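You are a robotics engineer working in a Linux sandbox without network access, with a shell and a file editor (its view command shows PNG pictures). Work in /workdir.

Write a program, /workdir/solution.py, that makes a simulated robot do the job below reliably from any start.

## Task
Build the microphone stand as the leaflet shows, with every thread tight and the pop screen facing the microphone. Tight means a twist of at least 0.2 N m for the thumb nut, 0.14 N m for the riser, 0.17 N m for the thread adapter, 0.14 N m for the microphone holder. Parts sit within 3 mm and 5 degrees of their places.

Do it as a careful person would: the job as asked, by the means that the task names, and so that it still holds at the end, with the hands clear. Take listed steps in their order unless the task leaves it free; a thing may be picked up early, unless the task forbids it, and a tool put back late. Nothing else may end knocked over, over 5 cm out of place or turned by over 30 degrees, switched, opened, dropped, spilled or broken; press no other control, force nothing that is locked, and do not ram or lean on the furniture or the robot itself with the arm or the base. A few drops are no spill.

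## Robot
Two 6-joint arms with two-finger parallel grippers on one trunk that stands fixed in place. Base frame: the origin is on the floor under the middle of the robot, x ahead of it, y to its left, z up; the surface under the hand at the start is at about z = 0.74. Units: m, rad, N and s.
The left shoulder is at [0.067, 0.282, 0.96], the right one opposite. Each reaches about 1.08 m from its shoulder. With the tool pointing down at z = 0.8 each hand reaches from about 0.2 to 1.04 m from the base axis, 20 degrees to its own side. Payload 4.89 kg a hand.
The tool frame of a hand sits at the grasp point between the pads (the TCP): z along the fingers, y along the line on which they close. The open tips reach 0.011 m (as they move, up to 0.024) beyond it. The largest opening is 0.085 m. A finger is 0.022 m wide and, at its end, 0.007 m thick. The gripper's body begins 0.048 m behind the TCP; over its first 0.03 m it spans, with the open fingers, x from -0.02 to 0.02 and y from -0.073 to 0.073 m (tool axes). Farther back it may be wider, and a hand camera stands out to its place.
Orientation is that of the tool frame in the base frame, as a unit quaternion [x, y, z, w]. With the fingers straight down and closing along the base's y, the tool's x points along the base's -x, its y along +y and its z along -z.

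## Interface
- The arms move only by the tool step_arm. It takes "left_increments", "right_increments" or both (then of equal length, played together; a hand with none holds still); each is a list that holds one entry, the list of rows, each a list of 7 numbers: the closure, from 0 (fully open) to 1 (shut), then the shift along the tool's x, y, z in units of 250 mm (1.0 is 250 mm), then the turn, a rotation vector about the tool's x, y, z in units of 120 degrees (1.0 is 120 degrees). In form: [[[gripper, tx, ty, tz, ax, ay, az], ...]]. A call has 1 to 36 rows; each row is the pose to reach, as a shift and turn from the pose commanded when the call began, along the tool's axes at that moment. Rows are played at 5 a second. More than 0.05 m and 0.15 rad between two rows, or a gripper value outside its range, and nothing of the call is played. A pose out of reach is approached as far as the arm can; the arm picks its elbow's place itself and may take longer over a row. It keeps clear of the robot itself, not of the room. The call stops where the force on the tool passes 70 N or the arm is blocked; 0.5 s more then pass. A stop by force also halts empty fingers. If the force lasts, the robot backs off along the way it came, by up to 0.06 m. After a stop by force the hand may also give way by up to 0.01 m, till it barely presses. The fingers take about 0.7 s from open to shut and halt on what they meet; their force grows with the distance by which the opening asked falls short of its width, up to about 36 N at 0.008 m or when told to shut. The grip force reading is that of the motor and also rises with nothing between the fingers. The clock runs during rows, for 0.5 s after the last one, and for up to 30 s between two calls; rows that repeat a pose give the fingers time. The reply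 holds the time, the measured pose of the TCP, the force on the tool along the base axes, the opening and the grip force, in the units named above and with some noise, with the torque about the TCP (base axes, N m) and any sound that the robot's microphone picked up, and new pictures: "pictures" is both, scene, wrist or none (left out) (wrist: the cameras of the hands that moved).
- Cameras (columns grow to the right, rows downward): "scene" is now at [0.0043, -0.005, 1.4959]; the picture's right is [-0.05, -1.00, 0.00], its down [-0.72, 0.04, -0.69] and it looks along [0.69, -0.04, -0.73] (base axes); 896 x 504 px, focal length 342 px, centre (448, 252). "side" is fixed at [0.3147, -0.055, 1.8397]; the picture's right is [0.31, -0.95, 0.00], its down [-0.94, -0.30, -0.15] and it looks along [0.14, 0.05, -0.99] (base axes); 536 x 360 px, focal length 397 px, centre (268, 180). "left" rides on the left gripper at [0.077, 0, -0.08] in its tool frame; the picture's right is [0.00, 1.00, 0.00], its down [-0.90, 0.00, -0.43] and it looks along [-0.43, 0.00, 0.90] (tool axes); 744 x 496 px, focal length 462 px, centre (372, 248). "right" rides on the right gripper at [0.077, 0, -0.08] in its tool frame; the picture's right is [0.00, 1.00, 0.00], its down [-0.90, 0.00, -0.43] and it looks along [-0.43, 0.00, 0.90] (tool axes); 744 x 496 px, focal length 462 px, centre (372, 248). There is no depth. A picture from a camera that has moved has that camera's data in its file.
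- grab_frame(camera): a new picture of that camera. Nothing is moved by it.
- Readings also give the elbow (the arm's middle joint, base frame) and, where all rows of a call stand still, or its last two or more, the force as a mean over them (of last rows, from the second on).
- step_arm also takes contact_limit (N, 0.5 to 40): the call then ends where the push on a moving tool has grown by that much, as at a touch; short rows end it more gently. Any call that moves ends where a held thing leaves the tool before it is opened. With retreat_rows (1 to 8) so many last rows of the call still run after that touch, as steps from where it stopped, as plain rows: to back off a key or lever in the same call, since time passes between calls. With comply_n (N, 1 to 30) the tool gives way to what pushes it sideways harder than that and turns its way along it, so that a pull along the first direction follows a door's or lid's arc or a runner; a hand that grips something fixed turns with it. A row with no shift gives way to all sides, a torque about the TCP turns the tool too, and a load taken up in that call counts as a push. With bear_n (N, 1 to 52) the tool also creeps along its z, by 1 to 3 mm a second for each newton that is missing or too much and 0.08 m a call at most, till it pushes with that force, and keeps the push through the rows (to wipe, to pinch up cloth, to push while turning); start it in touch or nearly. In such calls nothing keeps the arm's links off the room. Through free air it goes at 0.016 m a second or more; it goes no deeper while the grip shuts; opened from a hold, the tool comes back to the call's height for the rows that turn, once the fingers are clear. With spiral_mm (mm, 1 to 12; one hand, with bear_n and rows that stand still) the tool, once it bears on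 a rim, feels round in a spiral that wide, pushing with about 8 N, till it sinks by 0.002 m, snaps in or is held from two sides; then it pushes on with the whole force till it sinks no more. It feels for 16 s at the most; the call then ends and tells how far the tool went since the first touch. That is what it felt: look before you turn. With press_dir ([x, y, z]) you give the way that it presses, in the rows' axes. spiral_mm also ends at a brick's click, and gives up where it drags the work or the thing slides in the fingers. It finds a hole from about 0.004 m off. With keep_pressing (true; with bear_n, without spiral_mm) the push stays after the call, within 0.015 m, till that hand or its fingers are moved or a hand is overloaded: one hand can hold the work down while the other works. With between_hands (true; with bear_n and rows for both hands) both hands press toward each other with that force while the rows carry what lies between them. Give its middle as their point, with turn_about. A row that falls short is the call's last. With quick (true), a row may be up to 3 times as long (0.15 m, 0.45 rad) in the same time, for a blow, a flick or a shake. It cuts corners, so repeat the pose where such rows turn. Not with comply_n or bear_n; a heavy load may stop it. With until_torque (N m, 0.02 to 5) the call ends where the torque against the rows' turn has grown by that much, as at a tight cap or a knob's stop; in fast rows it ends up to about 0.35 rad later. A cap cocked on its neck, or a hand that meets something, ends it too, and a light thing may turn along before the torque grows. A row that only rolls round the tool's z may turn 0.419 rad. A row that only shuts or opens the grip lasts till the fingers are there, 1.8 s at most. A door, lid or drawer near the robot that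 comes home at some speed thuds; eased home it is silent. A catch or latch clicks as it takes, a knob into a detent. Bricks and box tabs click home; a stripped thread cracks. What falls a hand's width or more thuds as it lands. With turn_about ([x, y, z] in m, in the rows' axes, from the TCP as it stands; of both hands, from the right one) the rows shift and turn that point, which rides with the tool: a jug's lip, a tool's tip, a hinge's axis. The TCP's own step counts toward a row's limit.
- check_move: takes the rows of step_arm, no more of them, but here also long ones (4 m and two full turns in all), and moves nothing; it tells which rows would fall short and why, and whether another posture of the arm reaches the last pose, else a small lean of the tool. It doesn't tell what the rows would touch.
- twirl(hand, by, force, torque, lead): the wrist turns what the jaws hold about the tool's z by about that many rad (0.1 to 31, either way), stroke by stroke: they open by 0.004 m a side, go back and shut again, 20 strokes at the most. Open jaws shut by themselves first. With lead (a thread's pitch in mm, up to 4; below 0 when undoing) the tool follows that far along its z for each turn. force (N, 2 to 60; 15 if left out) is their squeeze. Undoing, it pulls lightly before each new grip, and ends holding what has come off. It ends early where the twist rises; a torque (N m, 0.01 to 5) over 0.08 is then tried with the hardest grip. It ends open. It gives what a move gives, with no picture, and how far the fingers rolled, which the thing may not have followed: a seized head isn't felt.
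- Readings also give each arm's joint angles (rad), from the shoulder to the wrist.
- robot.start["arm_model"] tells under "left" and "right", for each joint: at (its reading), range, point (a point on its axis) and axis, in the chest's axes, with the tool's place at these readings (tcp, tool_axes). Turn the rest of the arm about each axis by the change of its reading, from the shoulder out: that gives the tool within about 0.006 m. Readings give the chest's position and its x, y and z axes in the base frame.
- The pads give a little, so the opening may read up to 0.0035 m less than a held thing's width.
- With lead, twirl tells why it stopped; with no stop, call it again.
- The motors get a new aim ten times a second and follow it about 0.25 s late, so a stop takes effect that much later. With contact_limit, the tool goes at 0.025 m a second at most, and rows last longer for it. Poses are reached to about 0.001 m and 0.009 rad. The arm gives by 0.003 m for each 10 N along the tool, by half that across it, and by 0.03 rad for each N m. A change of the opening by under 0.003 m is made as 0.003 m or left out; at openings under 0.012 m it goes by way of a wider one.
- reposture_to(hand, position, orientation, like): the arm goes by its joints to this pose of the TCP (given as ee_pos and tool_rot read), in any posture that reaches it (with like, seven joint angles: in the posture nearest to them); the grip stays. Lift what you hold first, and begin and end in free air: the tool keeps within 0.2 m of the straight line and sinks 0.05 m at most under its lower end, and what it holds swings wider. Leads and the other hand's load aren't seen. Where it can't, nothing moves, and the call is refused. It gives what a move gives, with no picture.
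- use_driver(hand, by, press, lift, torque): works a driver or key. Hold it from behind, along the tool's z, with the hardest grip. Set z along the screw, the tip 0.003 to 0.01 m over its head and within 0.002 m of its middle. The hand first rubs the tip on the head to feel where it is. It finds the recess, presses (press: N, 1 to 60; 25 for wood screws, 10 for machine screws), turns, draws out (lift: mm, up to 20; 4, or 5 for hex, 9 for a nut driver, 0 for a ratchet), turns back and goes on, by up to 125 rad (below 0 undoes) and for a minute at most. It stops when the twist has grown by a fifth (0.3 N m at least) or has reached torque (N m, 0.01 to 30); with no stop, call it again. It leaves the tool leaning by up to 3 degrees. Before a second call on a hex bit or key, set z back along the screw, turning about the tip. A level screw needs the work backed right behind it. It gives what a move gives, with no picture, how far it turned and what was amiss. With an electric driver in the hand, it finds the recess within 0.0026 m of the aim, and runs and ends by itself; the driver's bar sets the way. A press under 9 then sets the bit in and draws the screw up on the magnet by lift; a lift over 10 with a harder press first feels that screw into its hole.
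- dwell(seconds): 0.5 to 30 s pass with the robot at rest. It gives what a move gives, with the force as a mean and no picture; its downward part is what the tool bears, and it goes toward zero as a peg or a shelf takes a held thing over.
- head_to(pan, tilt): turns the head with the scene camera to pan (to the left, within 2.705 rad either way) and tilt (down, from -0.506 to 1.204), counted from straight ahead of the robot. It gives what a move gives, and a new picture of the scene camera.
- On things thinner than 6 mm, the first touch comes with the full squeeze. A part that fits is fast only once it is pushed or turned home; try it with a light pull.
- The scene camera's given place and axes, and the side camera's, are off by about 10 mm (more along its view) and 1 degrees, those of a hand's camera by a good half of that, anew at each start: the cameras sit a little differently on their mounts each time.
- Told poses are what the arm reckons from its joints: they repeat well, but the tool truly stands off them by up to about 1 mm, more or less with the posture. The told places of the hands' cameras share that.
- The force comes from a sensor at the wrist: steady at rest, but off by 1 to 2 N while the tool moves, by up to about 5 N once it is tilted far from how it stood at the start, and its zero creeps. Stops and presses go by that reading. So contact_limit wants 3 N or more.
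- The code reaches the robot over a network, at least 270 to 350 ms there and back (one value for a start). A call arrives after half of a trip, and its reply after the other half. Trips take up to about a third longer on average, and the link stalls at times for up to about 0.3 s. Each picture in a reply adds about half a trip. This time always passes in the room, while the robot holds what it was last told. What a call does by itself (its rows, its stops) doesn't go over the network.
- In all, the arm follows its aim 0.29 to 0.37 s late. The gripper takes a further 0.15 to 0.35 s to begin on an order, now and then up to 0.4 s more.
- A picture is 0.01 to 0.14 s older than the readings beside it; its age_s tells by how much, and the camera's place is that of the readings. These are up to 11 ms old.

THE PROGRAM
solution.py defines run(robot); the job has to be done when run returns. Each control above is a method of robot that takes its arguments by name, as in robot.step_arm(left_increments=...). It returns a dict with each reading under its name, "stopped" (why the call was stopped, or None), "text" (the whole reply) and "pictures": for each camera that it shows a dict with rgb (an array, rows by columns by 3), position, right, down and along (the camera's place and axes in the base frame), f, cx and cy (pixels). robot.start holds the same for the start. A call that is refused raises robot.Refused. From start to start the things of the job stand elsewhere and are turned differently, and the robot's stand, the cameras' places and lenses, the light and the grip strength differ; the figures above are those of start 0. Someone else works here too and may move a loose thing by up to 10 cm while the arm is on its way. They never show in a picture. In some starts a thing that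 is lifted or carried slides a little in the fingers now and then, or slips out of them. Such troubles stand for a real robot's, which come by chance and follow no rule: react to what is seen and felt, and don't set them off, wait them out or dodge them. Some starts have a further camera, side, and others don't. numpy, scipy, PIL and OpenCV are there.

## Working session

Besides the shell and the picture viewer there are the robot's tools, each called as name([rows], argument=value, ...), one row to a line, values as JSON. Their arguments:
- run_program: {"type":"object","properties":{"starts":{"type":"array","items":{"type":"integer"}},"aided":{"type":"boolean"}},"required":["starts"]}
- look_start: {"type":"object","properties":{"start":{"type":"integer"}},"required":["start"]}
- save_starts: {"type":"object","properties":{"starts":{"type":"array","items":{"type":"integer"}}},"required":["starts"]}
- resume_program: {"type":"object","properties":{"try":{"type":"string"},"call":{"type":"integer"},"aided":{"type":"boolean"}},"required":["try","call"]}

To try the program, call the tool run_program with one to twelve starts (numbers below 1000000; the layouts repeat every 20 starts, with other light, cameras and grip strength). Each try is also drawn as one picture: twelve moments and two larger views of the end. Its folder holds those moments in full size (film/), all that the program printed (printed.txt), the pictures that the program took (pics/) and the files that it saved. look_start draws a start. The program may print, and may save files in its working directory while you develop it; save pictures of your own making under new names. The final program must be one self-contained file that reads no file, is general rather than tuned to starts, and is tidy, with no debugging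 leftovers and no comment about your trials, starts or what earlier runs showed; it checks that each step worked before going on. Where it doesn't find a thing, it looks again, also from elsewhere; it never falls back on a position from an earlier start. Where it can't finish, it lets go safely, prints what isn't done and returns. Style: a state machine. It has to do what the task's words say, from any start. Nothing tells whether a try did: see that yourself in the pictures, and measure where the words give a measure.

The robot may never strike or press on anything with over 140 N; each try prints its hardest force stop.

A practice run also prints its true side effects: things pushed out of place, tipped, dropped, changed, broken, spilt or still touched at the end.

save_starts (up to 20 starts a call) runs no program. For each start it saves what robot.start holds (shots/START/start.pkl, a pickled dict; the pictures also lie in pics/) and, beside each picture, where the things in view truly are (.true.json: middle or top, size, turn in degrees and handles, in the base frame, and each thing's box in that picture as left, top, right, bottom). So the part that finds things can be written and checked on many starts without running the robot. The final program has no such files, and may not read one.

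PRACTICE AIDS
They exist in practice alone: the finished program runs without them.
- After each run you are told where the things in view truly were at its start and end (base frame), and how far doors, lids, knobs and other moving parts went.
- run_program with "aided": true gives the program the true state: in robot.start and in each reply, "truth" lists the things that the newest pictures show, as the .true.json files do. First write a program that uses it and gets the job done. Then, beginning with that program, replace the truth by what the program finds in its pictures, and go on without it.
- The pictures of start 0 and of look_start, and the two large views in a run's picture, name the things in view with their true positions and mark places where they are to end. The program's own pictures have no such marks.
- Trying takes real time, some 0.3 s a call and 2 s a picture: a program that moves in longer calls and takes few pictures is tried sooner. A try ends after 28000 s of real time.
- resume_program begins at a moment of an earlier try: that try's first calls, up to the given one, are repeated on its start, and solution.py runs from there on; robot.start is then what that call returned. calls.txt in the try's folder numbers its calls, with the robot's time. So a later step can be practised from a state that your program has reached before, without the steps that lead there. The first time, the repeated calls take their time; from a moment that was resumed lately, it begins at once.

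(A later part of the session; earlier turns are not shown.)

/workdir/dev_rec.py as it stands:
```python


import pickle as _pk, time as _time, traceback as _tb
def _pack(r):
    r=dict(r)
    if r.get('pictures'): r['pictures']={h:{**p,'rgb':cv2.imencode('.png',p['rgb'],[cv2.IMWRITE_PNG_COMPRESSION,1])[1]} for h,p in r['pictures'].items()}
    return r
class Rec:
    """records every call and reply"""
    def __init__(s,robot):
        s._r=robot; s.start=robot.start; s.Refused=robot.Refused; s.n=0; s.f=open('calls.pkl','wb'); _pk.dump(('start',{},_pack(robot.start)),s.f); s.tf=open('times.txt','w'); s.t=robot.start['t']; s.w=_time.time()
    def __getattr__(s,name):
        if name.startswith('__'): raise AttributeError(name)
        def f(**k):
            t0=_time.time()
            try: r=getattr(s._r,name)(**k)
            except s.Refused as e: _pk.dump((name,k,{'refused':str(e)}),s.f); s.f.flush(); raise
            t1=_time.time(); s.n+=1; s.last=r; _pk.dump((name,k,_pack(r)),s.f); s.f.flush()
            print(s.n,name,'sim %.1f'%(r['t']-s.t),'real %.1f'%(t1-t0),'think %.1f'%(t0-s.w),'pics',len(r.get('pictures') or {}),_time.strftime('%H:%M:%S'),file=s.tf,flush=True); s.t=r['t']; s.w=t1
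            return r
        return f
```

run_program(starts=[0,17,11,5,1,2,3,4,6,7,8,9], aided=true)

```text
start 0: the program ran to its end; ended at 487 s after 154 calls; force stops 0; side effects: none; picture: runs/012_start0/film.png
truly, at the start (base frame, m): stand base middle [0.563, -0.035, 0.771], turned -10.0 degrees; three-armed plate middle [0.712, 0.166, 0.763], turned 179.0 degrees; rubber bush middle [0.581, 0.205, 0.755], turned -2.0 degrees; rubber bush middle [0.592, 0.316, 0.755], turned 163.0 degrees; load washer middle [0.51, 0.255, 0.758], turned -90.0 degrees; rubber bush middle [0.603, 0.136, 0.755], turned 28.0 degrees; rubber bush middle [0.561, 0.164, 0.755], turned -166.0 degrees; load washer middle [0.565, 0.255, 0.758], turned -90.0 degrees; rubber bush middle [0.666, 0.244, 0.755], turned 80.0 degrees; rubber bush middle [0.526, 0.371, 0.75], turned -173.0 degrees; load washer middle [0.62, 0.255, 0.758], turned -90.0 degrees; blue collar middle [0.518, -0.279, 0.758], turned -90.0 degrees; grey microphone middle [0.502, -0.379, 0.798], turned 1.0 degrees; blue windscreen middle [0.721, -0.333, 0.771], turned -173.0 degrees; pop screen middle [0.698, -0.25, 0.865], turned -90.0 degrees; thumb nut middle [0.675, 0.316, 0.756], turned -91.0 degrees
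truly, at the end (base frame, m): stand base middle [0.563, -0.035, 0.771], turned -10.0 degrees; three-armed plate middle [0.712, 0.166, 0.763], turned 179.0 degrees; rubber bush middle [0.581, 0.205, 0.755], turned -2.0 degrees; rubber bush middle [0.592, 0.316, 0.755], turned 163.0 degrees; load washer middle [0.51, 0.255, 0.758], turned -90.0 degrees; rubber bush middle [0.603, 0.136, 0.755], turned 28.0 degrees; rubber bush middle [0.561, 0.164, 0.755], turned -166.0 degrees; load washer middle [0.565, 0.255, 0.758], turned -90.0 degrees; rubber bush middle [0.666, 0.244, 0.755], turned 80.0 degrees; rubber bush middle [0.526, 0.371, 0.75], turned -173.0 degrees; load washer middle [0.62, 0.255, 0.758], turned -90.0 degrees; blue collar middle [0.518, -0.279, 0.758], turned -90.0 degrees; grey microphone middle [0.502, -0.379, 0.798], turned 1.0 degrees; blue windscreen middle [0.721, -0.333, 0.771], turned -173.0 degrees; pop screen middle [0.553, -0.094, 0.876], turned -10.0 degrees; thumb nut middle [0.675, 0.316, 0.756], turned -91.0 degrees
the stand is built

start 17: the program ran to its end; ended at 691 s after 216 calls; force stops 0; side effects: none; picture: runs/012_start17/film.png
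truly, at the start (base frame, m): stand base middle [0.434, -0.02, 0.771], turned 18.0 degrees; three-armed plate middle [0.617, 0.128, 0.763], turned -10.0 degrees; rubber bush middle [0.416, 0.156, 0.755], turned -10.0 degrees; rubber bush middle [0.577, 0.283, 0.755], turned 136.0 degrees; load washer middle [0.41, 0.255, 0.758], turned -90.0 degrees; rubber bush middle [0.441, 0.39, 0.746], turned -159.0 degrees; rubber bush middle [0.465, 0.19, 0.755], turned -90.0 degrees; load washer middle [0.465, 0.255, 0.758], turned -90.0 degrees; rubber bush middle [0.427, 0.196, 0.755], turned -117.0 degrees; rubber bush middle [0.505, 0.176, 0.755], turned -34.0 degrees; load washer middle [0.52, 0.255, 0.758], turned -90.0 degrees; blue collar middle [0.426, -0.292, 0.758], turned -84.0 degrees; grey microphone middle [0.519, -0.355, 0.798], turned -160.0 degrees; blue windscreen middle [0.452, -0.393, 0.771], turned -64.0 degrees; pop screen middle [0.601, -0.242, 0.865], turned -84.0 degrees; thumb nut middle [0.499, 0.131, 0.756], turned -166.0 degrees
truly, at the end (base frame, m): stand base middle [0.434, -0.02, 0.771], turned 18.0 degrees; three-armed plate middle [0.617, 0.128, 0.763], turned -10.0 degrees; rubber bush middle [0.416, 0.156, 0.755], turned -10.0 degrees; rubber bush middle [0.577, 0.283, 0.755], turned 136.0 degrees; load washer middle [0.41, 0.255, 0.758], turned -90.0 degrees; rubber bush middle [0.441, 0.39, 0.746], turned -159.0 degrees; rubber bush middle [0.465, 0.19, 0.755], turned -90.0 degrees; load washer middle [0.465, 0.255, 0.758], turned -90.0 degrees; rubber bush middle [0.427, 0.196, 0.755], turned -117.0 degrees; rubber bush middle [0.505, 0.176, 0.755], turned -34.0 degrees; load washer middle [0.52, 0.255, 0.758], turned -90.0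 degrees; blue collar middle [0.426, -0.292, 0.758], turned -84.0 degrees; grey microphone middle [0.519, -0.355, 0.798], turned -160.0 degrees; blue windscreen middle [0.452, -0.392, 0.771], turned -64.0 degrees; pop screen middle [0.45, -0.078, 0.876], turned 18.0 degrees; thumb nut middle [0.499, 0.131, 0.756], turned -166.0 degrees
mount: the pop screen didn't go onto its place
mount: the pop screen didn't go onto its place
mount: the pop screen didn't go onto its place
set_down: the pop screen didn't go into its block
the stand is built

start 11: the program ran to its end; ended at 520 s after 166 calls; force stops 0; side effects: none; picture: runs/012_start11/film.png
truly, at the start (base frame, m): stand base middle [0.695, -0.012, 0.771], turned -7.0 degrees; three-armed plate middle [0.803, 0.274, 0.763], turned 93.0 degrees; rubber bush middle [0.56, 0.135, 0.755], turned -90.0 degrees; rubber bush middle [0.702, 0.137, 0.755], turned -79.0 degrees; load washer middle [0.56, 0.255, 0.758], turned -90.0 degrees; rubber bush middle [0.641, 0.324, 0.755], turned 141.0 degrees; rubber bush middle [0.687, 0.204, 0.755], turned -176.0 degrees; load washer middle [0.615, 0.255, 0.758], turned -90.0 degrees; rubber bush middle [0.572, 0.386, 0.746], turned -44.0 degrees; rubber bush middle [0.654, 0.146, 0.755], turned -85.0 degrees; load washer middle [0.67, 0.255, 0.758], turned -90.0 degrees; blue collar middle [0.577, -0.276, 0.758], turned -92.0 degrees; grey microphone middle [0.748, -0.326, 0.798], turned -85.0 degrees; blue windscreen middle [0.686, -0.402, 0.768], turned 68.0 degrees; pop screen middle [0.758, -0.252, 0.865], turned -92.0 degrees; thumb nut middle [0.56, 0.32, 0.756], turned -90.0 degrees
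truly, at the end (base frame, m): stand base middle [0.695, -0.012, 0.771], turned -7.0 degrees; three-armed plate middle [0.803, 0.274, 0.763], turned 93.0 degrees; rubber bush middle [0.56, 0.135, 0.755], turned -90.0 degrees; rubber bush middle [0.702, 0.137, 0.755], turned -79.0 degrees; load washer middle [0.56, 0.255, 0.758], turned -90.0 degrees; rubber bush middle [0.641, 0.324, 0.755], turned 141.0 degrees; rubber bush middle [0.687, 0.204, 0.755], turned -176.0 degrees; load washer middle [0.615, 0.255, 0.758], turned -90.0 degrees; rubber bush middle [0.572, 0.386, 0.746], turned -44.0 degrees; rubber bush middle [0.654, 0.146, 0.755], turned -85.0 degrees; load washer middle [0.67, 0.255, 0.758], turned -90.0 degrees; blue collar middle [0.577, -0.276, 0.758], turned -92.0 degrees; grey microphone middle [0.748, -0.326, 0.798], turned -85.0 degrees; blue windscreen middle [0.686, -0.402, 0.768], turned 68.0 degrees; pop screen middle [0.688, -0.072, 0.876], turned -7.0 degrees; thumb nut middle [0.56, 0.32, 0.756], turned -90.0 degrees
mount: the pop screen didn't go onto its place
the stand is built

start 5: the program ran to its end; ended at 534 s after 163 calls; force stops 0; side effects: none; picture: runs/012_start5/film.png
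truly, at the start (base frame, m): stand base middle [0.573, -0.004, 0.771], turned -10.0 degrees; three-armed plate middle [0.772, 0.251, 0.769], turned 9.0 degrees; rubber bush middle [0.62, 0.415, 0.75], turned -21.0 degrees; rubber bush middle [0.554, 0.239, 0.755], turned -92.0 degrees; load washer middle [0.557, 0.303, 0.758], turned -92.0 degrees; rubber bush middle [0.607, 0.182, 0.755], turned -92.0 degrees; rubber bush middle [0.609, 0.237, 0.755], turned -92.0 degrees; load washer middle [0.612, 0.301, 0.758], turned -92.0 degrees; rubber bush middle [0.677, 0.209, 0.755], turned 90.0 degrees; rubber bush middle [0.668, 0.255, 0.755], turned 80.0 degrees; load washer middle [0.667, 0.299, 0.758], turned -92.0 degrees; blue collar middle [0.571, -0.234, 0.758], turned -86.0 degrees; grey microphone middle [0.646, -0.229, 0.798], turned -86.0 degrees; blue windscreen middle [0.743, -0.345, 0.768], turned -24.0 degrees; pop screen middle [0.749, -0.193, 0.865], turned -86.0 degrees; thumb nut middle [0.569, 0.439, 0.747], turned -103.0 degrees
truly, at the end (base frame, m): stand base middle [0.573, -0.004, 0.771], turned -10.0 degrees; three-armed plate middle [0.772, 0.251, 0.769], turned 9.0 degrees; rubber bush middle [0.62, 0.415, 0.75], turned -21.0 degrees; rubber bush middle [0.554, 0.239, 0.755], turned -92.0 degrees; load washer middle [0.557, 0.303, 0.758], turned -92.0 degrees; rubber bush middle [0.607, 0.182, 0.755], turned -92.0 degrees; rubber bush middle [0.609, 0.237, 0.755], turned -92.0 degrees; load washer middle [0.612, 0.301, 0.758], turned -92.0 degrees; rubber bush middle [0.677, 0.209, 0.755], turned 90.0 degrees; rubber bush middle [0.668, 0.255, 0.755], turned 80.0 degrees; load washer middle [0.667, 0.299, 0.758], turned -92.0 degrees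; blue collar middle [0.571, -0.234, 0.758], turned -86.0 degrees; grey microphone middle [0.646, -0.229, 0.798], turned -86.0 degrees; blue windscreen middle [0.743, -0.345, 0.768], turned -24.0 degrees; pop screen middle [0.567, -0.064, 0.876], turned -9.0 degrees; thumb nut middle [0.569, 0.439, 0.747], turned -103.0 degrees
the stand is built

start 1: the program crashed; ended at 287 s after 63 calls; force stops 0; side effects: none; picture: runs/012_start1/film.png
truly, at the start (base frame, m): stand base middle [0.708, -0.034, 0.771], turned -162.0 degrees; three-armed plate middle [0.807, 0.261, 0.766], turned 177.0 degrees; rubber bush middle [0.558, 0.134, 0.755], turned -90.0 degrees; rubber bush middle [0.671, 0.204, 0.755], turned 88.0 degrees; load washer middle [0.558, 0.254, 0.758], turned -90.0 degrees; rubber bush middle [0.63, 0.195, 0.755], turned 51.0 degrees; rubber bush middle [0.701, 0.317, 0.755], turned -121.0 degrees; load washer middle [0.613, 0.254, 0.758], turned -90.0 degrees; rubber bush middle [0.691, 0.389, 0.746], turned -73.0 degrees; rubber bush middle [0.72, 0.134, 0.755], turned -136.0 degrees; load washer middle [0.668, 0.254, 0.758], turned -90.0 degrees; blue collar middle [0.57, -0.28, 0.758], turned -90.0 degrees; grey microphone middle [0.645, -0.28, 0.798], turned -90.0 degrees; blue windscreen middle [0.601, -0.373, 0.771], turned -130.0 degrees; pop screen middle [0.75, -0.25, 0.865], turned -90.0 degrees; thumb nut middle [0.559, 0.175, 0.757], turned -162.0 degrees
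truly, at the end (base frame, m): stand base middle [0.708, -0.034, 0.771], turned -162.0 degrees; three-armed plate middle [0.807, 0.261, 0.766], turned 177.0 degrees; rubber bush middle [0.558, 0.134, 0.755], turned -90.0 degrees; rubber bush middle [0.671, 0.204, 0.755], turned 88.0 degrees; load washer middle [0.558, 0.254, 0.758], turned -90.0 degrees; rubber bush middle [0.63, 0.195, 0.755], turned 51.0 degrees; rubber bush middle [0.701, 0.317, 0.755], turned -121.0 degrees; load washer middle [0.613, 0.254, 0.758], turned -90.0 degrees; rubber bush middle [0.691, 0.389, 0.746], turned -73.0 degrees; rubber bush middle [0.72, 0.134, 0.755], turned -136.0 degrees; load washer middle [0.668, 0.254, 0.758], turned -90.0 degrees; blue collar middle [0.547, -0.275, 0.751], turned -171.0 degrees; grey microphone middle [0.645, -0.28, 0.798], turned -90.0 degrees; blue windscreen middle [0.601, -0.373, 0.771], turned -130.0 degrees; pop screen middle [0.527, -0.03, 0.746], turned -172.0 degrees; thumb nut middle [0.559, 0.175, 0.757], turned -162.0 degrees
mount: dropped
Traceback (most recent call last):
  File "solution.py", line 2358, in run
    try: JOB.run()
         ~~~~~~~^^
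  File "solution.py", line 1905, in run
    state = getattr(self, state.name.lower())()
  File "solution.py", line 2322, in new
    try: return old(self)
                ~~~^^^^^^
  File "solution.py", line 2039, in search
    self.scene.take_in(views, centre)
    ~~~~~~~~~~~~~~~~~~^^^^^^^^^^^^^^^
  File "solution.py", line 2313, in new
    r=old(*a,**k); after(r,b,*a,**k); return r
                   ~~~~~^^^^^^^^^^^^
  File "solution.py", line 2339, in <lambda>
    _wrap(Scene,'take_in',lambda r,b,self,views,c:say('   survey',f'{c[0]:.2f},{c[1]:.2f}',len(views),'new',' '.join(_d(t) for t in self.loose if t not in b),'| gone',' '.join(_d(t) for t in b if t not in self.loose),'| missing',dict(self.missing)),lambda self,*a:list(self.loose))
                                                                                                                                                                       ~~~~~~~~^^^^^^^^^^^^^^^^^^^^^^^^^^^^^^^^^^^^^^^^^
  File "solution.py", line 2339, in <genexpr>
    _wrap(Scene,'take_in',lambda r,b,self,views,c:say('   survey',f'{c[0]:.2f},{c[1]:.2f}',len(views),'new',' '.join(_d(t) for t in self.loose if t not in b),'| gone',' '.join(_d(t) for t in b if t not in self.loose),'| missing',dict(self.missing)),lambda self,*a:list(self.loose))
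                                                                                                                                                                                ~~^^^
  File "solution.py", line 2315, in _d
    def _d(t): return f'{t.kind[:3]}:{"S"*t.standing}{t.pose.tilt/DEG:.0f}@{t.middle[0]:.3f},{t.middle[1]:.3f}/{t.match*100:.0f}'
                                      ~~~^~~~~~~~~~~
TypeError: can't multiply sequence by non-int of type 'numpy.bool'

start 2: the program ran to its end; ended at 577 s after 95 calls; force stops 0; side effects: none; picture: runs/012_start2/film.png
truly, at the start (base frame, m): stand base middle [0.635, -0.029, 0.771], turned 97.0 degrees; three-armed plate middle [0.714, 0.206, 0.768], turned -79.0 degrees; rubber bush middle [0.51, 0.135, 0.755], turned -90.0 degrees; rubber bush middle [0.506, 0.368, 0.751], turned 99.0 degrees; load washer middle [0.51, 0.255, 0.758], turned -90.0 degrees; rubber bush middle [0.55, 0.158, 0.755], turned -34.0 degrees; rubber bush middle [0.609, 0.297, 0.755], turned 153.0 degrees; load washer middle [0.565, 0.255, 0.758], turned -90.0 degrees; rubber bush middle [0.62, 0.135, 0.755], turned -90.0 degrees; rubber bush middle [0.554, 0.329, 0.755], turned -56.0 degrees; load washer middle [0.62, 0.255, 0.758], turned -90.0 degrees; blue collar middle [0.527, -0.293, 0.758], turned -88.0 degrees; grey microphone middle [0.602, -0.291, 0.798], turned -88.0 degrees; blue windscreen middle [0.577, -0.375, 0.771], turned -55.0 degrees; pop screen middle [0.706, -0.257, 0.865], turned -88.0 degrees; thumb nut middle [0.58, 0.39, 0.747], turned -36.0 degrees
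truly, at the end (base frame, m): stand base middle [0.635, -0.029, 0.771], turned 97.0 degrees; three-armed plate middle [0.714, 0.206, 0.768], turned -79.0 degrees; rubber bush middle [0.51, 0.135, 0.755], turned -90.0 degrees; rubber bush middle [0.506, 0.368, 0.751], turned 99.0 degrees; load washer middle [0.51, 0.255, 0.758], turned -90.0 degrees; rubber bush middle [0.55, 0.158, 0.755], turned -34.0 degrees; rubber bush middle [0.609, 0.297, 0.755], turned 153.0 degrees; load washer middle [0.565, 0.255, 0.758], turned -90.0 degrees; rubber bush middle [0.62, 0.135, 0.755], turned -90.0 degrees; rubber bush middle [0.554, 0.329, 0.755], turned -56.0 degrees; load washer middle [0.62, 0.255, 0.758], turned -90.0 degrees; blue collar middle [0.527, -0.293, 0.758], turned -88.0 degrees; grey microphone middle [0.602, -0.291, 0.798], turned -88.0 degrees; blue windscreen middle [0.577, -0.375, 0.771], turned -55.0 degrees; pop screen middle [0.702, -0.242, 0.865], turned -89.0 degrees; thumb nut middle [0.58, 0.39, 0.747], turned -36.0 degrees
mount: dropped
pick: the pop screen isn't where it was seen
no pop screen is to be seen
not mounted: pop screen

start 3: the program ran to its end; ended at 513 s after 84 calls; force stops 0; side effects: none; picture: runs/012_start3/film.png
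truly, at the start (base frame, m): stand base middle [0.59, 0.056, 0.771], turned 83.0 degrees; three-armed plate middle [0.636, 0.241, 0.763], turned 66.0 degrees; rubber bush middle [0.46, 0.235, 0.755], turned -90.0 degrees; rubber bush middle [0.46, 0.29, 0.755], turned -90.0 degrees; load washer middle [0.46, 0.355, 0.758], turned -90.0 degrees; rubber bush middle [0.515, 0.235, 0.755], turned -90.0 degrees; rubber bush middle [0.521, 0.309, 0.755], turned 18.0 degrees; load washer middle [0.515, 0.355, 0.758], turned -90.0 degrees; rubber bush middle [0.643, 0.453, 0.755], turned -93.0 degrees; rubber bush middle [0.454, 0.487, 0.746], turned -91.0 degrees; load washer middle [0.57, 0.355, 0.758], turned -90.0 degrees; blue collar middle [0.47, -0.18, 0.758], turned -90.0 degrees; grey microphone middle [0.479, -0.271, 0.798], turned -98.0 degrees; blue windscreen middle [0.569, -0.28, 0.771], turned 88.0 degrees; pop screen middle [0.65, -0.15, 0.865], turned -90.0 degrees; thumb nut middle [0.526, 0.407, 0.756], turned -54.0 degrees
truly, at the end (base frame, m): stand base middle [0.59, 0.056, 0.771], turned 83.0 degrees; three-armed plate middle [0.636, 0.241, 0.763], turned 66.0 degrees; rubber bush middle [0.46, 0.235, 0.755], turned -90.0 degrees; rubber bush middle [0.46, 0.29, 0.755], turned -90.0 degrees; load washer middle [0.46, 0.355, 0.758], turned -90.0 degrees; rubber bush middle [0.515, 0.235, 0.755], turned -90.0 degrees; rubber bush middle [0.521, 0.309, 0.755], turned 18.0 degrees; load washer middle [0.515, 0.355, 0.758], turned -90.0 degrees; rubber bush middle [0.643, 0.453, 0.755], turned -93.0 degrees; rubber bush middle [0.454, 0.487, 0.746], turned -91.0 degrees; load washer middle [0.57, 0.355, 0.758], turned -90.0 degrees; blue collar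 middle [0.47, -0.18, 0.758], turned -90.0 degrees; grey microphone middle [0.479, -0.271, 0.798], turned -98.0 degrees; blue windscreen middle [0.569, -0.28, 0.771], turned 88.0 degrees; pop screen middle [0.595, -0.021, 0.763], turned -166.0 degrees; thumb nut middle [0.526, 0.407, 0.756], turned -54.0 degrees
mount: dropped
no pop screen is to be seen
not mounted: pop screen

start 4: the program ran to its end; ended at 432 s after 88 calls; force stops 0; side effects: none; picture: runs/012_start4/film.png
truly, at the start (base frame, m): stand base middle [0.645, -0.023, 0.771], turned 105.0 degrees; three-armed plate middle [0.811, 0.2, 0.763], turned -79.0 degrees; rubber bush middle [0.639, 0.339, 0.755], turned -100.0 degrees; rubber bush middle [0.659, 0.388, 0.746], turned 73.0 degrees; load washer middle [0.61, 0.255, 0.758], turned -90.0 degrees; rubber bush middle [0.704, 0.304, 0.755], turned -55.0 degrees; rubber bush middle [0.649, 0.175, 0.755], turned -126.0 degrees; load washer middle [0.665, 0.255, 0.758], turned -90.0 degrees; rubber bush middle [0.72, 0.135, 0.755], turned -90.0 degrees; rubber bush middle [0.72, 0.19, 0.755], turned -90.0 degrees; load washer middle [0.72, 0.255, 0.758], turned -90.0 degrees; blue collar middle [0.628, -0.286, 0.758], turned -92.0 degrees; grey microphone middle [0.597, -0.368, 0.798], turned -122.0 degrees; blue windscreen middle [0.663, -0.362, 0.771], turned 91.0 degrees; pop screen middle [0.809, -0.263, 0.865], turned -92.0 degrees; thumb nut middle [0.6, 0.203, 0.756], turned -99.0 degrees
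truly, at the end (base frame, m): stand base middle [0.645, -0.023, 0.771], turned 105.0 degrees; three-armed plate middle [0.811, 0.2, 0.763], turned -79.0 degrees; rubber bush middle [0.639, 0.339, 0.755], turned -100.0 degrees; rubber bush middle [0.659, 0.388, 0.746], turned 73.0 degrees; load washer middle [0.61, 0.255, 0.758], turned -90.0 degrees; rubber bush middle [0.704, 0.304, 0.755], turned -55.0 degrees; rubber bush middle [0.649, 0.175, 0.755], turned -126.0 degrees; load washer middle [0.665, 0.255, 0.758], turned -90.0 degrees; rubber bush middle [0.72, 0.135, 0.755], turned -90.0 degrees; rubber bush middle [0.72, 0.19, 0.755], turned -90.0 degrees; load washer middle [0.72, 0.255, 0.758], turned -90.0 degrees; blue collar middle [0.628, -0.286, 0.758], turned -92.0 degrees; grey microphone middle [0.597, -0.368, 0.798], turned -122.0 degrees; blue windscreen middle [0.663, -0.362, 0.771], turned 91.0 degrees; pop screen middle [0.703, -0.008, 0.876], turned -75.0 degrees; thumb nut middle [0.6, 0.203, 0.756], turned -99.0 degrees
mount: dropped
the stand is built

start 6: the program ran to its end; ended at 342 s after 78 calls; force stops 0; side effects: none; picture: runs/012_start6/film.png
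truly, at the start (base frame, m): stand base middle [0.657, -0.034, 0.771], turned -101.0 degrees; three-armed plate middle [0.798, 0.23, 0.77], turned -90.0 degrees; rubber bush middle [0.734, 0.144, 0.755], turned -19.0 degrees; rubber bush middle [0.61, 0.19, 0.755], turned -90.0 degrees; load washer middle [0.61, 0.255, 0.758], turned -90.0 degrees; rubber bush middle [0.665, 0.135, 0.755], turned -90.0 degrees; rubber bush middle [0.762, 0.33, 0.755], turned 21.0 degrees; load washer middle [0.665, 0.255, 0.758], turned -90.0 degrees; rubber bush middle [0.676, 0.18, 0.755], turned 58.0 degrees; rubber bush middle [0.72, 0.19, 0.755], turned -90.0 degrees; load washer middle [0.72, 0.255, 0.758], turned -90.0 degrees; blue collar middle [0.617, -0.301, 0.758], turned -87.0 degrees; grey microphone middle [0.668, -0.384, 0.798], turned 144.0 degrees; blue windscreen middle [0.777, -0.368, 0.771], turned 144.0 degrees; pop screen middle [0.796, -0.261, 0.865], turned -87.0 degrees; thumb nut middle [0.642, 0.382, 0.747], turned -84.0 degrees
truly, at the end (base frame, m): stand base middle [0.657, -0.034, 0.771], turned -101.0 degrees; three-armed plate middle [0.798, 0.23, 0.77], turned -90.0 degrees; rubber bush middle [0.734, 0.144, 0.755], turned -19.0 degrees; rubber bush middle [0.61, 0.19, 0.755], turned -90.0 degrees; load washer middle [0.61, 0.255, 0.758], turned -90.0 degrees; rubber bush middle [0.665, 0.135, 0.755], turned -90.0 degrees; rubber bush middle [0.762, 0.33, 0.755], turned 21.0 degrees; load washer middle [0.665, 0.255, 0.758], turned -90.0 degrees; rubber bush middle [0.676, 0.18, 0.755], turned 58.0 degrees; rubber bush middle [0.72, 0.19, 0.755], turned -90.0 degrees; load washer middle [0.72, 0.255, 0.758], turned -90.0 degrees; blue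 collar middle [0.617, -0.301, 0.758], turned -87.0 degrees; grey microphone middle [0.668, -0.384, 0.798], turned 144.0 degrees; blue windscreen middle [0.777, -0.368, 0.771], turned 144.0 degrees; pop screen middle [0.598, -0.022, 0.876], turned -102.0 degrees; thumb nut middle [0.642, 0.382, 0.747], turned -84.0 degrees
mount: dropped
the stand is built

start 7: the program ran to its end; ended at 486 s after 135 calls; force stops 0; side effects: none; picture: runs/012_start7/film.png
truly, at the start (base frame, m): stand base middle [0.572, -0.049, 0.771], turned -19.0 degrees; three-armed plate middle [0.626, 0.203, 0.763], turned -77.0 degrees; rubber bush middle [0.41, 0.135, 0.755], turned -90.0 degrees; rubber bush middle [0.41, 0.19, 0.755], turned -90.0 degrees; load washer middle [0.41, 0.255, 0.758], turned -90.0 degrees; rubber bush middle [0.577, 0.326, 0.755], turned -99.0 degrees; rubber bush middle [0.504, 0.213, 0.755], turned -81.0 degrees; load washer middle [0.465, 0.255, 0.758], turned -90.0 degrees; rubber bush middle [0.52, 0.135, 0.755], turned -90.0 degrees; rubber bush middle [0.448, 0.309, 0.755], turned -145.0 degrees; load washer middle [0.52, 0.255, 0.758], turned -90.0 degrees; blue collar middle [0.411, -0.294, 0.758], turned -91.0 degrees; grey microphone middle [0.539, -0.328, 0.798], turned -32.0 degrees; blue windscreen middle [0.459, -0.385, 0.771], turned -125.0 degrees; pop screen middle [0.591, -0.268, 0.865], turned -91.0 degrees; thumb nut middle [0.41, 0.376, 0.747], turned 153.0 degrees
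truly, at the end (base frame, m): stand base middle [0.572, -0.049, 0.771], turned -19.0 degrees; three-armed plate middle [0.58, -0.06, 0.786], turned -139.0 degrees; rubber bush middle [0.607, -0.09, 0.766], turned 45.0 degrees; rubber bush middle [0.59, 0.002, 0.766], turned 177.0 degrees; load washer middle [0.519, -0.06, 0.792], turned -77.0 degrees; rubber bush middle [0.607, -0.09, 0.784], turned 9.0 degrees; rubber bush middle [0.519, -0.059, 0.784], turned -10.0 degrees; load washer middle [0.607, -0.089, 0.792], turned 45.0 degrees; rubber bush middle [0.519, -0.06, 0.766], turned -66.0 degrees; rubber bush middle [0.59, 0.002, 0.784], turned 86.0 degrees; load washer middle [0.59, 0.002, 0.792], turned -152.0 degrees; blue collar middle [0.411, -0.294, 0.758], turned -91.0 degrees; grey microphone middle [0.539, -0.328, 0.798], turned -32.0 degrees; blue windscreen middle [0.459, -0.385, 0.771], turned -125.0 degrees; pop screen middle [0.591, -0.268, 0.865], turned -91.0 degrees; thumb nut middle [0.41, 0.376, 0.747], turned 153.0 degrees
the stand is built

start 8: the program ran to its end; ended at 462 s after 133 calls; force stops 0; side effects: none; picture: runs/012_start8/film.png
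truly, at the start (base frame, m): stand base middle [0.5, 0.01, 0.771], turned 90.0 degrees; three-armed plate middle [0.717, 0.319, 0.76], turned -19.0 degrees; rubber bush middle [0.46, 0.185, 0.755], turned -90.0 degrees; rubber bush middle [0.615, 0.284, 0.755], turned -148.0 degrees; load washer middle [0.46, 0.305, 0.758], turned -90.0 degrees; rubber bush middle [0.561, 0.437, 0.746], turned -141.0 degrees; rubber bush middle [0.515, 0.24, 0.755], turned -90.0 degrees; load washer middle [0.515, 0.305, 0.758], turned -90.0 degrees; rubber bush middle [0.57, 0.185, 0.755], turned -90.0 degrees; rubber bush middle [0.57, 0.24, 0.755], turned -90.0 degrees; load washer middle [0.57, 0.305, 0.758], turned -90.0 degrees; blue collar middle [0.476, -0.232, 0.758], turned -87.0 degrees; grey microphone middle [0.521, -0.298, 0.798], turned -115.0 degrees; blue windscreen middle [0.591, -0.327, 0.771], turned 28.0 degrees; pop screen middle [0.654, -0.194, 0.865], turned -87.0 degrees; thumb nut middle [0.46, 0.37, 0.756], turned -90.0 degrees
truly, at the end (base frame, m): stand base middle [0.5, 0.01, 0.771], turned 90.0 degrees; three-armed plate middle [0.507, 0.023, 0.786], turned -30.0 degrees; rubber bush middle [0.527, -0.036, 0.766], turned 38.0 degrees; rubber bush middle [0.446, 0.01, 0.766], turned -127.0 degrees; load washer middle [0.446, 0.01, 0.792], turned -49.0 degrees; rubber bush middle [0.527, -0.036, 0.784], turned -78.0 degrees; rubber bush middle [0.527, 0.057, 0.784], turned 170.0 degrees; load washer middle [0.527, 0.057, 0.792], turned -149.0 degrees; rubber bush middle [0.527, 0.057, 0.766], turned 171.0 degrees; rubber bush middle [0.446, 0.01, 0.784], turned -61.0 degrees; load washer middle [0.527, -0.036, 0.792], turned 62.0 degrees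; blue collar middle [0.476, -0.232, 0.758], turned -87.0 degrees; grey microphone middle [0.521, -0.298, 0.798], turned -115.0 degrees; blue windscreen middle [0.591, -0.327, 0.771], turned 28.0 degrees; pop screen middle [0.654, -0.194, 0.865], turned -87.0 degrees; thumb nut middle [0.46, 0.37, 0.756], turned -90.0 degrees
the stand is built

start 9: the program ran to its end; ended at 938 s after 253 calls; force stops 0; side effects: none; picture: runs/012_start9/film.png
truly, at the start (base frame, m): stand base middle [0.721, -0.031, 0.771], turned 17.0 degrees; three-armed plate middle [0.898, 0.23, 0.77], turned -90.0 degrees; rubber bush middle [0.874, 0.386, 0.746], turned -169.0 degrees; rubber bush middle [0.75, 0.152, 0.755], turned -25.0 degrees; load washer middle [0.71, 0.255, 0.758], turned -90.0 degrees; rubber bush middle [0.877, 0.324, 0.755], turned 89.0 degrees; rubber bush middle [0.753, 0.202, 0.755], turned -56.0 degrees; load washer middle [0.765, 0.255, 0.758], turned -90.0 degrees; rubber bush middle [0.863, 0.134, 0.755], turned 126.0 degrees; rubber bush middle [0.815, 0.211, 0.755], turned 88.0 degrees; load washer middle [0.82, 0.255, 0.758], turned -90.0 degrees; blue collar middle [0.72, -0.28, 0.758], turned -90.0 degrees; grey microphone middle [0.795, -0.28, 0.798], turned -90.0 degrees; blue windscreen middle [0.912, -0.349, 0.771], turned -81.0 degrees; pop screen middle [0.9, -0.25, 0.865], turned -90.0 degrees; thumb nut middle [0.8, 0.383, 0.747], turned 144.0 degrees
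truly, at the end (base frame, m): stand base middle [0.721, -0.031, 0.771], turned 17.0 degrees; three-armed plate middle [0.734, -0.034, 0.786], turned -103.0 degrees; rubber bush middle [0.705, 0.021, 0.784], turned 51.0 degrees; rubber bush middle [0.705, 0.02, 0.766], turned -87.0 degrees; load washer middle [0.774, -0.044, 0.792], turned 91.0 degrees; rubber bush middle [0.773, -0.044, 0.766], turned 70.0 degrees; rubber bush middle [0.773, -0.044, 0.784], turned -170.0 degrees; load washer middle [0.683, -0.07, 0.792], turned -58.0 degrees; rubber bush middle [0.684, -0.07, 0.766], turned -168.0 degrees; rubber bush middle [0.684, -0.071, 0.784], turned -25.0 degrees; load washer middle [0.705, 0.021, 0.792], turned -149.0 degrees; blue collar middle [0.72, -0.28, 0.758], turned -90.0 degrees; grey microphone middle [0.795, -0.28, 0.798], turned -90.0 degrees; blue windscreen middle [0.912, -0.349, 0.771], turned -81.0 degrees; pop screen middle [0.9, -0.25, 0.865], turned -90.0 degrees; thumb nut middle [0.8, 0.383, 0.747], turned 144.0 degrees
mount: the bush didn't go onto its place
recover: the bush has slipped out of the fingers
verify: the bush isn't on its place
verify: the bush isn't on its place
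pick: the bush isn't where it was seen
the stand is built
```

```bash
cd /workdir && ls && wc -l src/*.py && ls runs | tail -30 && cat exp_a.py exp_1.py dev_log.py mk.sh
```

```text
__pycache__
a.txt
an1.py
an10.py
an11.py
an12.py
an13.py
an2.py
an3.py
an4.py
an5.py
an6.py
an7.py
an8.py
an9.py
b.txt
both.sh
build.py
c.txt
cal
data.py
dbg1.py
dbg2.py
dbg3.py
dbg4.py
det.txt
dev_log.py
dev_rec.py
ed.py
exp2.py
exp3.py
exp4.py
exp_1.py
exp_a.py
exp_base.py
grab.py
lib.py
m0.pkl
meas.py
mk.sh
mont.py
new
o1.txt
o2.txt
p.out
pics
plan.txt
prof.py
rd.py
replay.py
runs
sheet.py
shots
solution.py
src
src_v1
start0
t1.py
t2.py
t3.py
t_cal.py
t_det.py
t_kin.py
t_plan.py
truth.py
v
v.png
v1.py
v2.py
   288 src/a_geometry.py
   167 src/b_parts.py
    60 src/b_tool.py
   228 src/c_vision.py
   159 src/d_finding.py
   250 src/d_parts.py
   214 src/e_arms.py
   489 src/f_plans.py
   419 src/g_job.py
  2274 total
007_start8
007_start9
008_start10
008_start11
008_start12
008_start13
008_start14
008_start15
008_start16
008_start17
008_start18
008_start19
009_start0
010_start0
011_start0
011_start11
011_start17
011_start3
012_start0
012_start1
012_start11
012_start17
012_start2
012_start3
012_start4
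012_start5
012_start6
012_start7
012_start8
012_start9

import os as _os
START=int(_os.getcwd().split('start')[-1])
def only(*kinds):
    STEPS[:]=[s for k in kinds for s in [x for x in STEPS if x.kind==k][:1]]
def pop_trials():
    only('pop screen')
    rng=np.random.default_rng(START); count=[0]
    old_line=Job.line_up
    def line_up(self,hover):
        t=old_line(self,hover); off=level(rng.uniform(0,6.3))*[0,1.0,1.5,2.0][count[0]%4]*MM; say('   OFFSET',off*1e3); return t.shifted(off)
    Job.line_up=line_up
    old_rel=Arm.release
    def release(self,play):
        k=count[0]%3; say('   RELEASE variant',k)
        if k>=1: self.feel(self.aim.shifted(-UP*3*MM),limit=3,pace=MM)
        if k==2: self.load=None; self.grip(9*MM); self.play([self.aim]*5)
        old_rel(self,play)
    Arm.release=release
    old_ver=Job.verify
    def verify(self):
        r=old_ver(self); sc=self.scene
        if sc.done and count[0]<8:
            count[0]+=1; sc.done=0; arm=self.arm
            s=sc.seated(STEPS[0]).pose; self.go(arm.linkage.tool(np.r_[s.p[:2],1.07],-UP,arm.linkage.roll(arm.aim)*0.4))
            t=fit_socketed([arm.view()],s,sc.things); say('   LEAN',turn_vector(s.R.T@t.pose.R)/DEG,t.match); sc.loose.append(t)
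        return r
    Job.verify=verify
def drops(kinds,times=1):
    """opens the fingers in the lift, and puts a part down again instead of mounting it"""
    only(*kinds); rng=np.random.default_rng(START); dropped=Counter()
    old_mount=Job.mount; old_down=Job.set_down
    def mount(self):
        arm=self.arm; k=arm.load.kind
        if dropped[k]<times:
            dropped[k]+=1; h=rng.uniform(0,.03); arm.travel(arm.aim.shifted(UP*h+level(rng.uniform(0,6.3))*rng.uniform(0,.01)*(k!='pop screen' or 2))); say('   DROP',k,30+h*1e3)
            load,arm.load=arm.load,None; o=arm.opening; arm.grip(arm.part.width*MM+12*MM); arm.feel(arm.aim.shifted(UP*.01)); arm.grip(o); arm.load=load
            raise Trouble('dropped')
        say('   RECOVERED',k)
        if k=='pop screen': return old_mount(self)
        self.carries=1; old_down(self); del STEPS[0]; self.tries=self.searched=0; self.leads.clear()
        return State.CHOOSE
    Job.mount=mount
if START in (0,17,11,5): pop_trials()
elif START in (1,2,3,4,6): drops(['pop screen'])
else:
    STEPS[:]=STEPS[:10]

LOG=None; ROBOT=None
def say(*a): print(*[round(float(x),2) if isinstance(x,(float,np.floating)) else x for x in a],file=LOG,flush=True)
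np.set_printoptions(precision=1,suppress=True,linewidth=170,legacy='1.25')
def extra(r): return ' | '.join(l for l in r['text'].split('\n') if not l.startswith(('t:','left_','right_','chest','head','left joints','right joints','hardest','stops so')))
NAMES={'bush':'rubber bush','washer':'load washer','nut':'thumb nut','collar':'blue collar','microphone':'grey microphone','windscreen':'blue windscreen','pop screen':'pop screen'}
def true_in_hand(view,load):
    ts=ROBOT.last.get('truth') or []
    if isinstance(ts,dict): ts=ts.get('things',[])
    ts=[t for t in ts if t.get('name')==NAMES.get(load.kind) and 'centre' in t]
    ds=[view.tool.to_local(np.array(t['centre']))-load.middle for t in ts]
    ds=[d for d in ds if norm(d)<.02]
    return f'TRUE {min(ds,key=norm)*1e3}' if ds else ''
def _wrap(owner,name,after,before=None):
    old=getattr(owner,name) if owner else globals()[name]
    def new(*a,**k):
        b=before(*a,**k) if before else None
        r=old(*a,**k); after(r,b,*a,**k); return r
    setattr(owner,name,new) if owner else globals().__setitem__(name,new)
def _d(t): return f'{t.kind[:3]}:{"S"*t.standing}{t.pose.tilt/DEG:.0f}@{t.middle[0]:.3f},{t.middle[1]:.3f}/{t.match*100:.0f}'
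def _state(name):
    old=getattr(Job,name)
    def new(self):
        if name!='choose': say(f'#{ROBOT.n} t{ROBOT.t:.0f} {name.upper()} {self.arm.name[0]}',(f'{self.scene.done}:{self.step.kind}' if self.scene and self.scene.done<len(STEPS) else ''),f'try {self.tries}' if self.tries>1 else '')
        if name=='pick':
            g=self.grip; say('   plan',_d(g.thing),f'cost {g.cost:.1f} lean {lean_of(g.tool)/DEG:.0f} roll {self.arm.linkage.roll(g.tool):.1f} open {g.opening*1e3:.0f} tip {g.hold.to_local(UP*tip_reach(g.part.width*MM))[2]*1e3:.1f}', f'-> {g.place.p[0]:.2f},{g.place.p[1]:.2f} tilt {g.place.tilt/DEG:.0f}' if g.place else '')
        try: return old(self)
        except Trouble as e: say(f'!! #{ROBOT.n} TROUBLE in {name}:',e); raise
    setattr(Job,name,new)
for _s in State:
    if _s is not State.END: _state(_s.name.lower())
def _a(r,b,self,views,others=(),search=False):
    t=self.base if r else Thing('base',b)
    say('   base',r,'search'*search,(self.base.pose.p-b.p)*1e3,wrap(heading(self.base.pose.R[:,0])-heading(b.R[:,0]))/DEG,'m',self.base.match if r else agreement(views,t,self.stand[1:]+list(others))[0])
_wrap(Scene,'sight_base',_a,lambda self,*a,**k:self.base.pose)
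def _a(r,b,self,view,t):
    say('   loose',r,(t.middle-b.to_world(t.shape.middle))*1e3,angle_between(t.pose.z,b.z)/DEG,'m',agreement([view],t,self.things)[0],'of',t.match,'tone',tone_share(view,t,self.things))
_wrap(Scene,'sight_loose',_a,lambda self,view,t:t.pose)
def _a(r,b,self,views,step):
    s=self.seated(step).pose; t=Thing(step.kind,s.shifted(UP*(r or 0)))
    if step.kind=='pop screen': t=fit_socketed(views,t.pose,self.things); say('   lean',turn_vector(s.R.T@t.pose.R)/DEG)
    say('   seated',None if r is None else r*1e3,'m',agreement(views,t,self.things)[0],'tone',tone_share(views[-1],t,self.things),'col',self.column.p[:2]*1e3)
_wrap(Scene,'sight_seated',_a)
_wrap(Scene,'take_in',lambda r,b,self,views,c:say('   survey',f'{c[0]:.2f},{c[1]:.2f}',len(views),'new',' '.join(_d(t) for t in self.loose if t not in b),'| gone',' '.join(_d(t) for t in b if t not in self.loose),'| missing',dict(self.missing)),lambda self,*a:list(self.loose))
_wrap(None,'sight_load',lambda r,b,view,load:say('   load',(r.pose.p-load.pose.p)*1e3,'tilt',turn_vector(r.pose.R@load.pose.R.T)/DEG,'m',r.match,'SAME'*(r is load),'at',r.pose.p*1e3,true_in_hand(view,r)))
_wrap(None,'calibrate',lambda r,b,views,near:say('   calibrate',r and (r.pose.p*1e3,round(heading(r.pose.R[:,0])/DEG,1),round(r.match,2)),views[0].camera.offset.p*1e3))
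_wrap(Arm,'feel',lambda r,b,self,*w,**k:say('   feel',r,(self.pose.p-w[-1].p)*1e3,np.array(self.reading('force')),f'gap {self.gap*1e3:.0f}') if r or self.load else None)
_wrap(Arm,'grip',lambda r,b,self,o:say('   grip',o*1e3,self.gap*1e3,self.reading('grip_force'),(self.pose.p-self.aim.p)*1e3,np.array(self.reading('force'))) if self.gap>o+.002 or self.load else None)
_wrap(Arm,'screw',lambda r,b,self,*a:say('   screw',(self.pose.p-b.p)*1e3,np.array(self.reading('force')),self.reading('moment'),extra(self.reply)),lambda self,*a:self.pose)
_wrap(Arm,'is_held_down',lambda r,b,self:say('   held',r,(ROBOT.prev[self.name+'_ee_pos'][2]-b)*1e3,ROBOT.prev.get(self.name+'_mean force')),lambda self:self.reading('ee_pos')[2])
_wrap(Arm,'twirl',lambda r,b,self:say('   twirl',r,(self.pose.p-b.p)*1e3,f'gap {self.gap*1e3:.0f}',extra(self.reply)),lambda self,*a:self.pose)
_wrap(Arm,'seek',lambda r,b,self,rad:say('   seek',rad*1e3,(self.pose.p-b.p)*1e3,np.array(self.reading('force')),extra(self.reply)),lambda self,*a:self.pose)
_wrap(Scene,'sight_block',lambda r,b,self,*a:say('   block',(self.in_block(0).p-b.p)*1e3),lambda self,*a:self.in_block(0))
def _c(self,*a,**k): ROBOT.prev=self.reply
def _a(r,b,self,*a,**k):
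    e=extra(self.reply)
    if e and a[0]=='step_arm' and 'as much as was asked' not in e: say('   note',f'#{ROBOT.n}',e[:300])
_wrap(Arm,'call',_a,_c)
def run(robot):
    global LOG,ROBOT,JOB
    if LOG is None: LOG=open('log.txt','w'); robot=Rec(robot)
    ROBOT=robot; JOB=Job(robot)
    try: JOB.run()
    except Exception: say(_tb.format_exc()); raise
    say('END',f't{ROBOT.t:.0f}',JOB.scene and JOB.scene.done)
#!/bin/bash
cd /workdir; cat src/*.py dev_rec.py "$@" > solution.py; python3 -m py_compile solution.py; date
```

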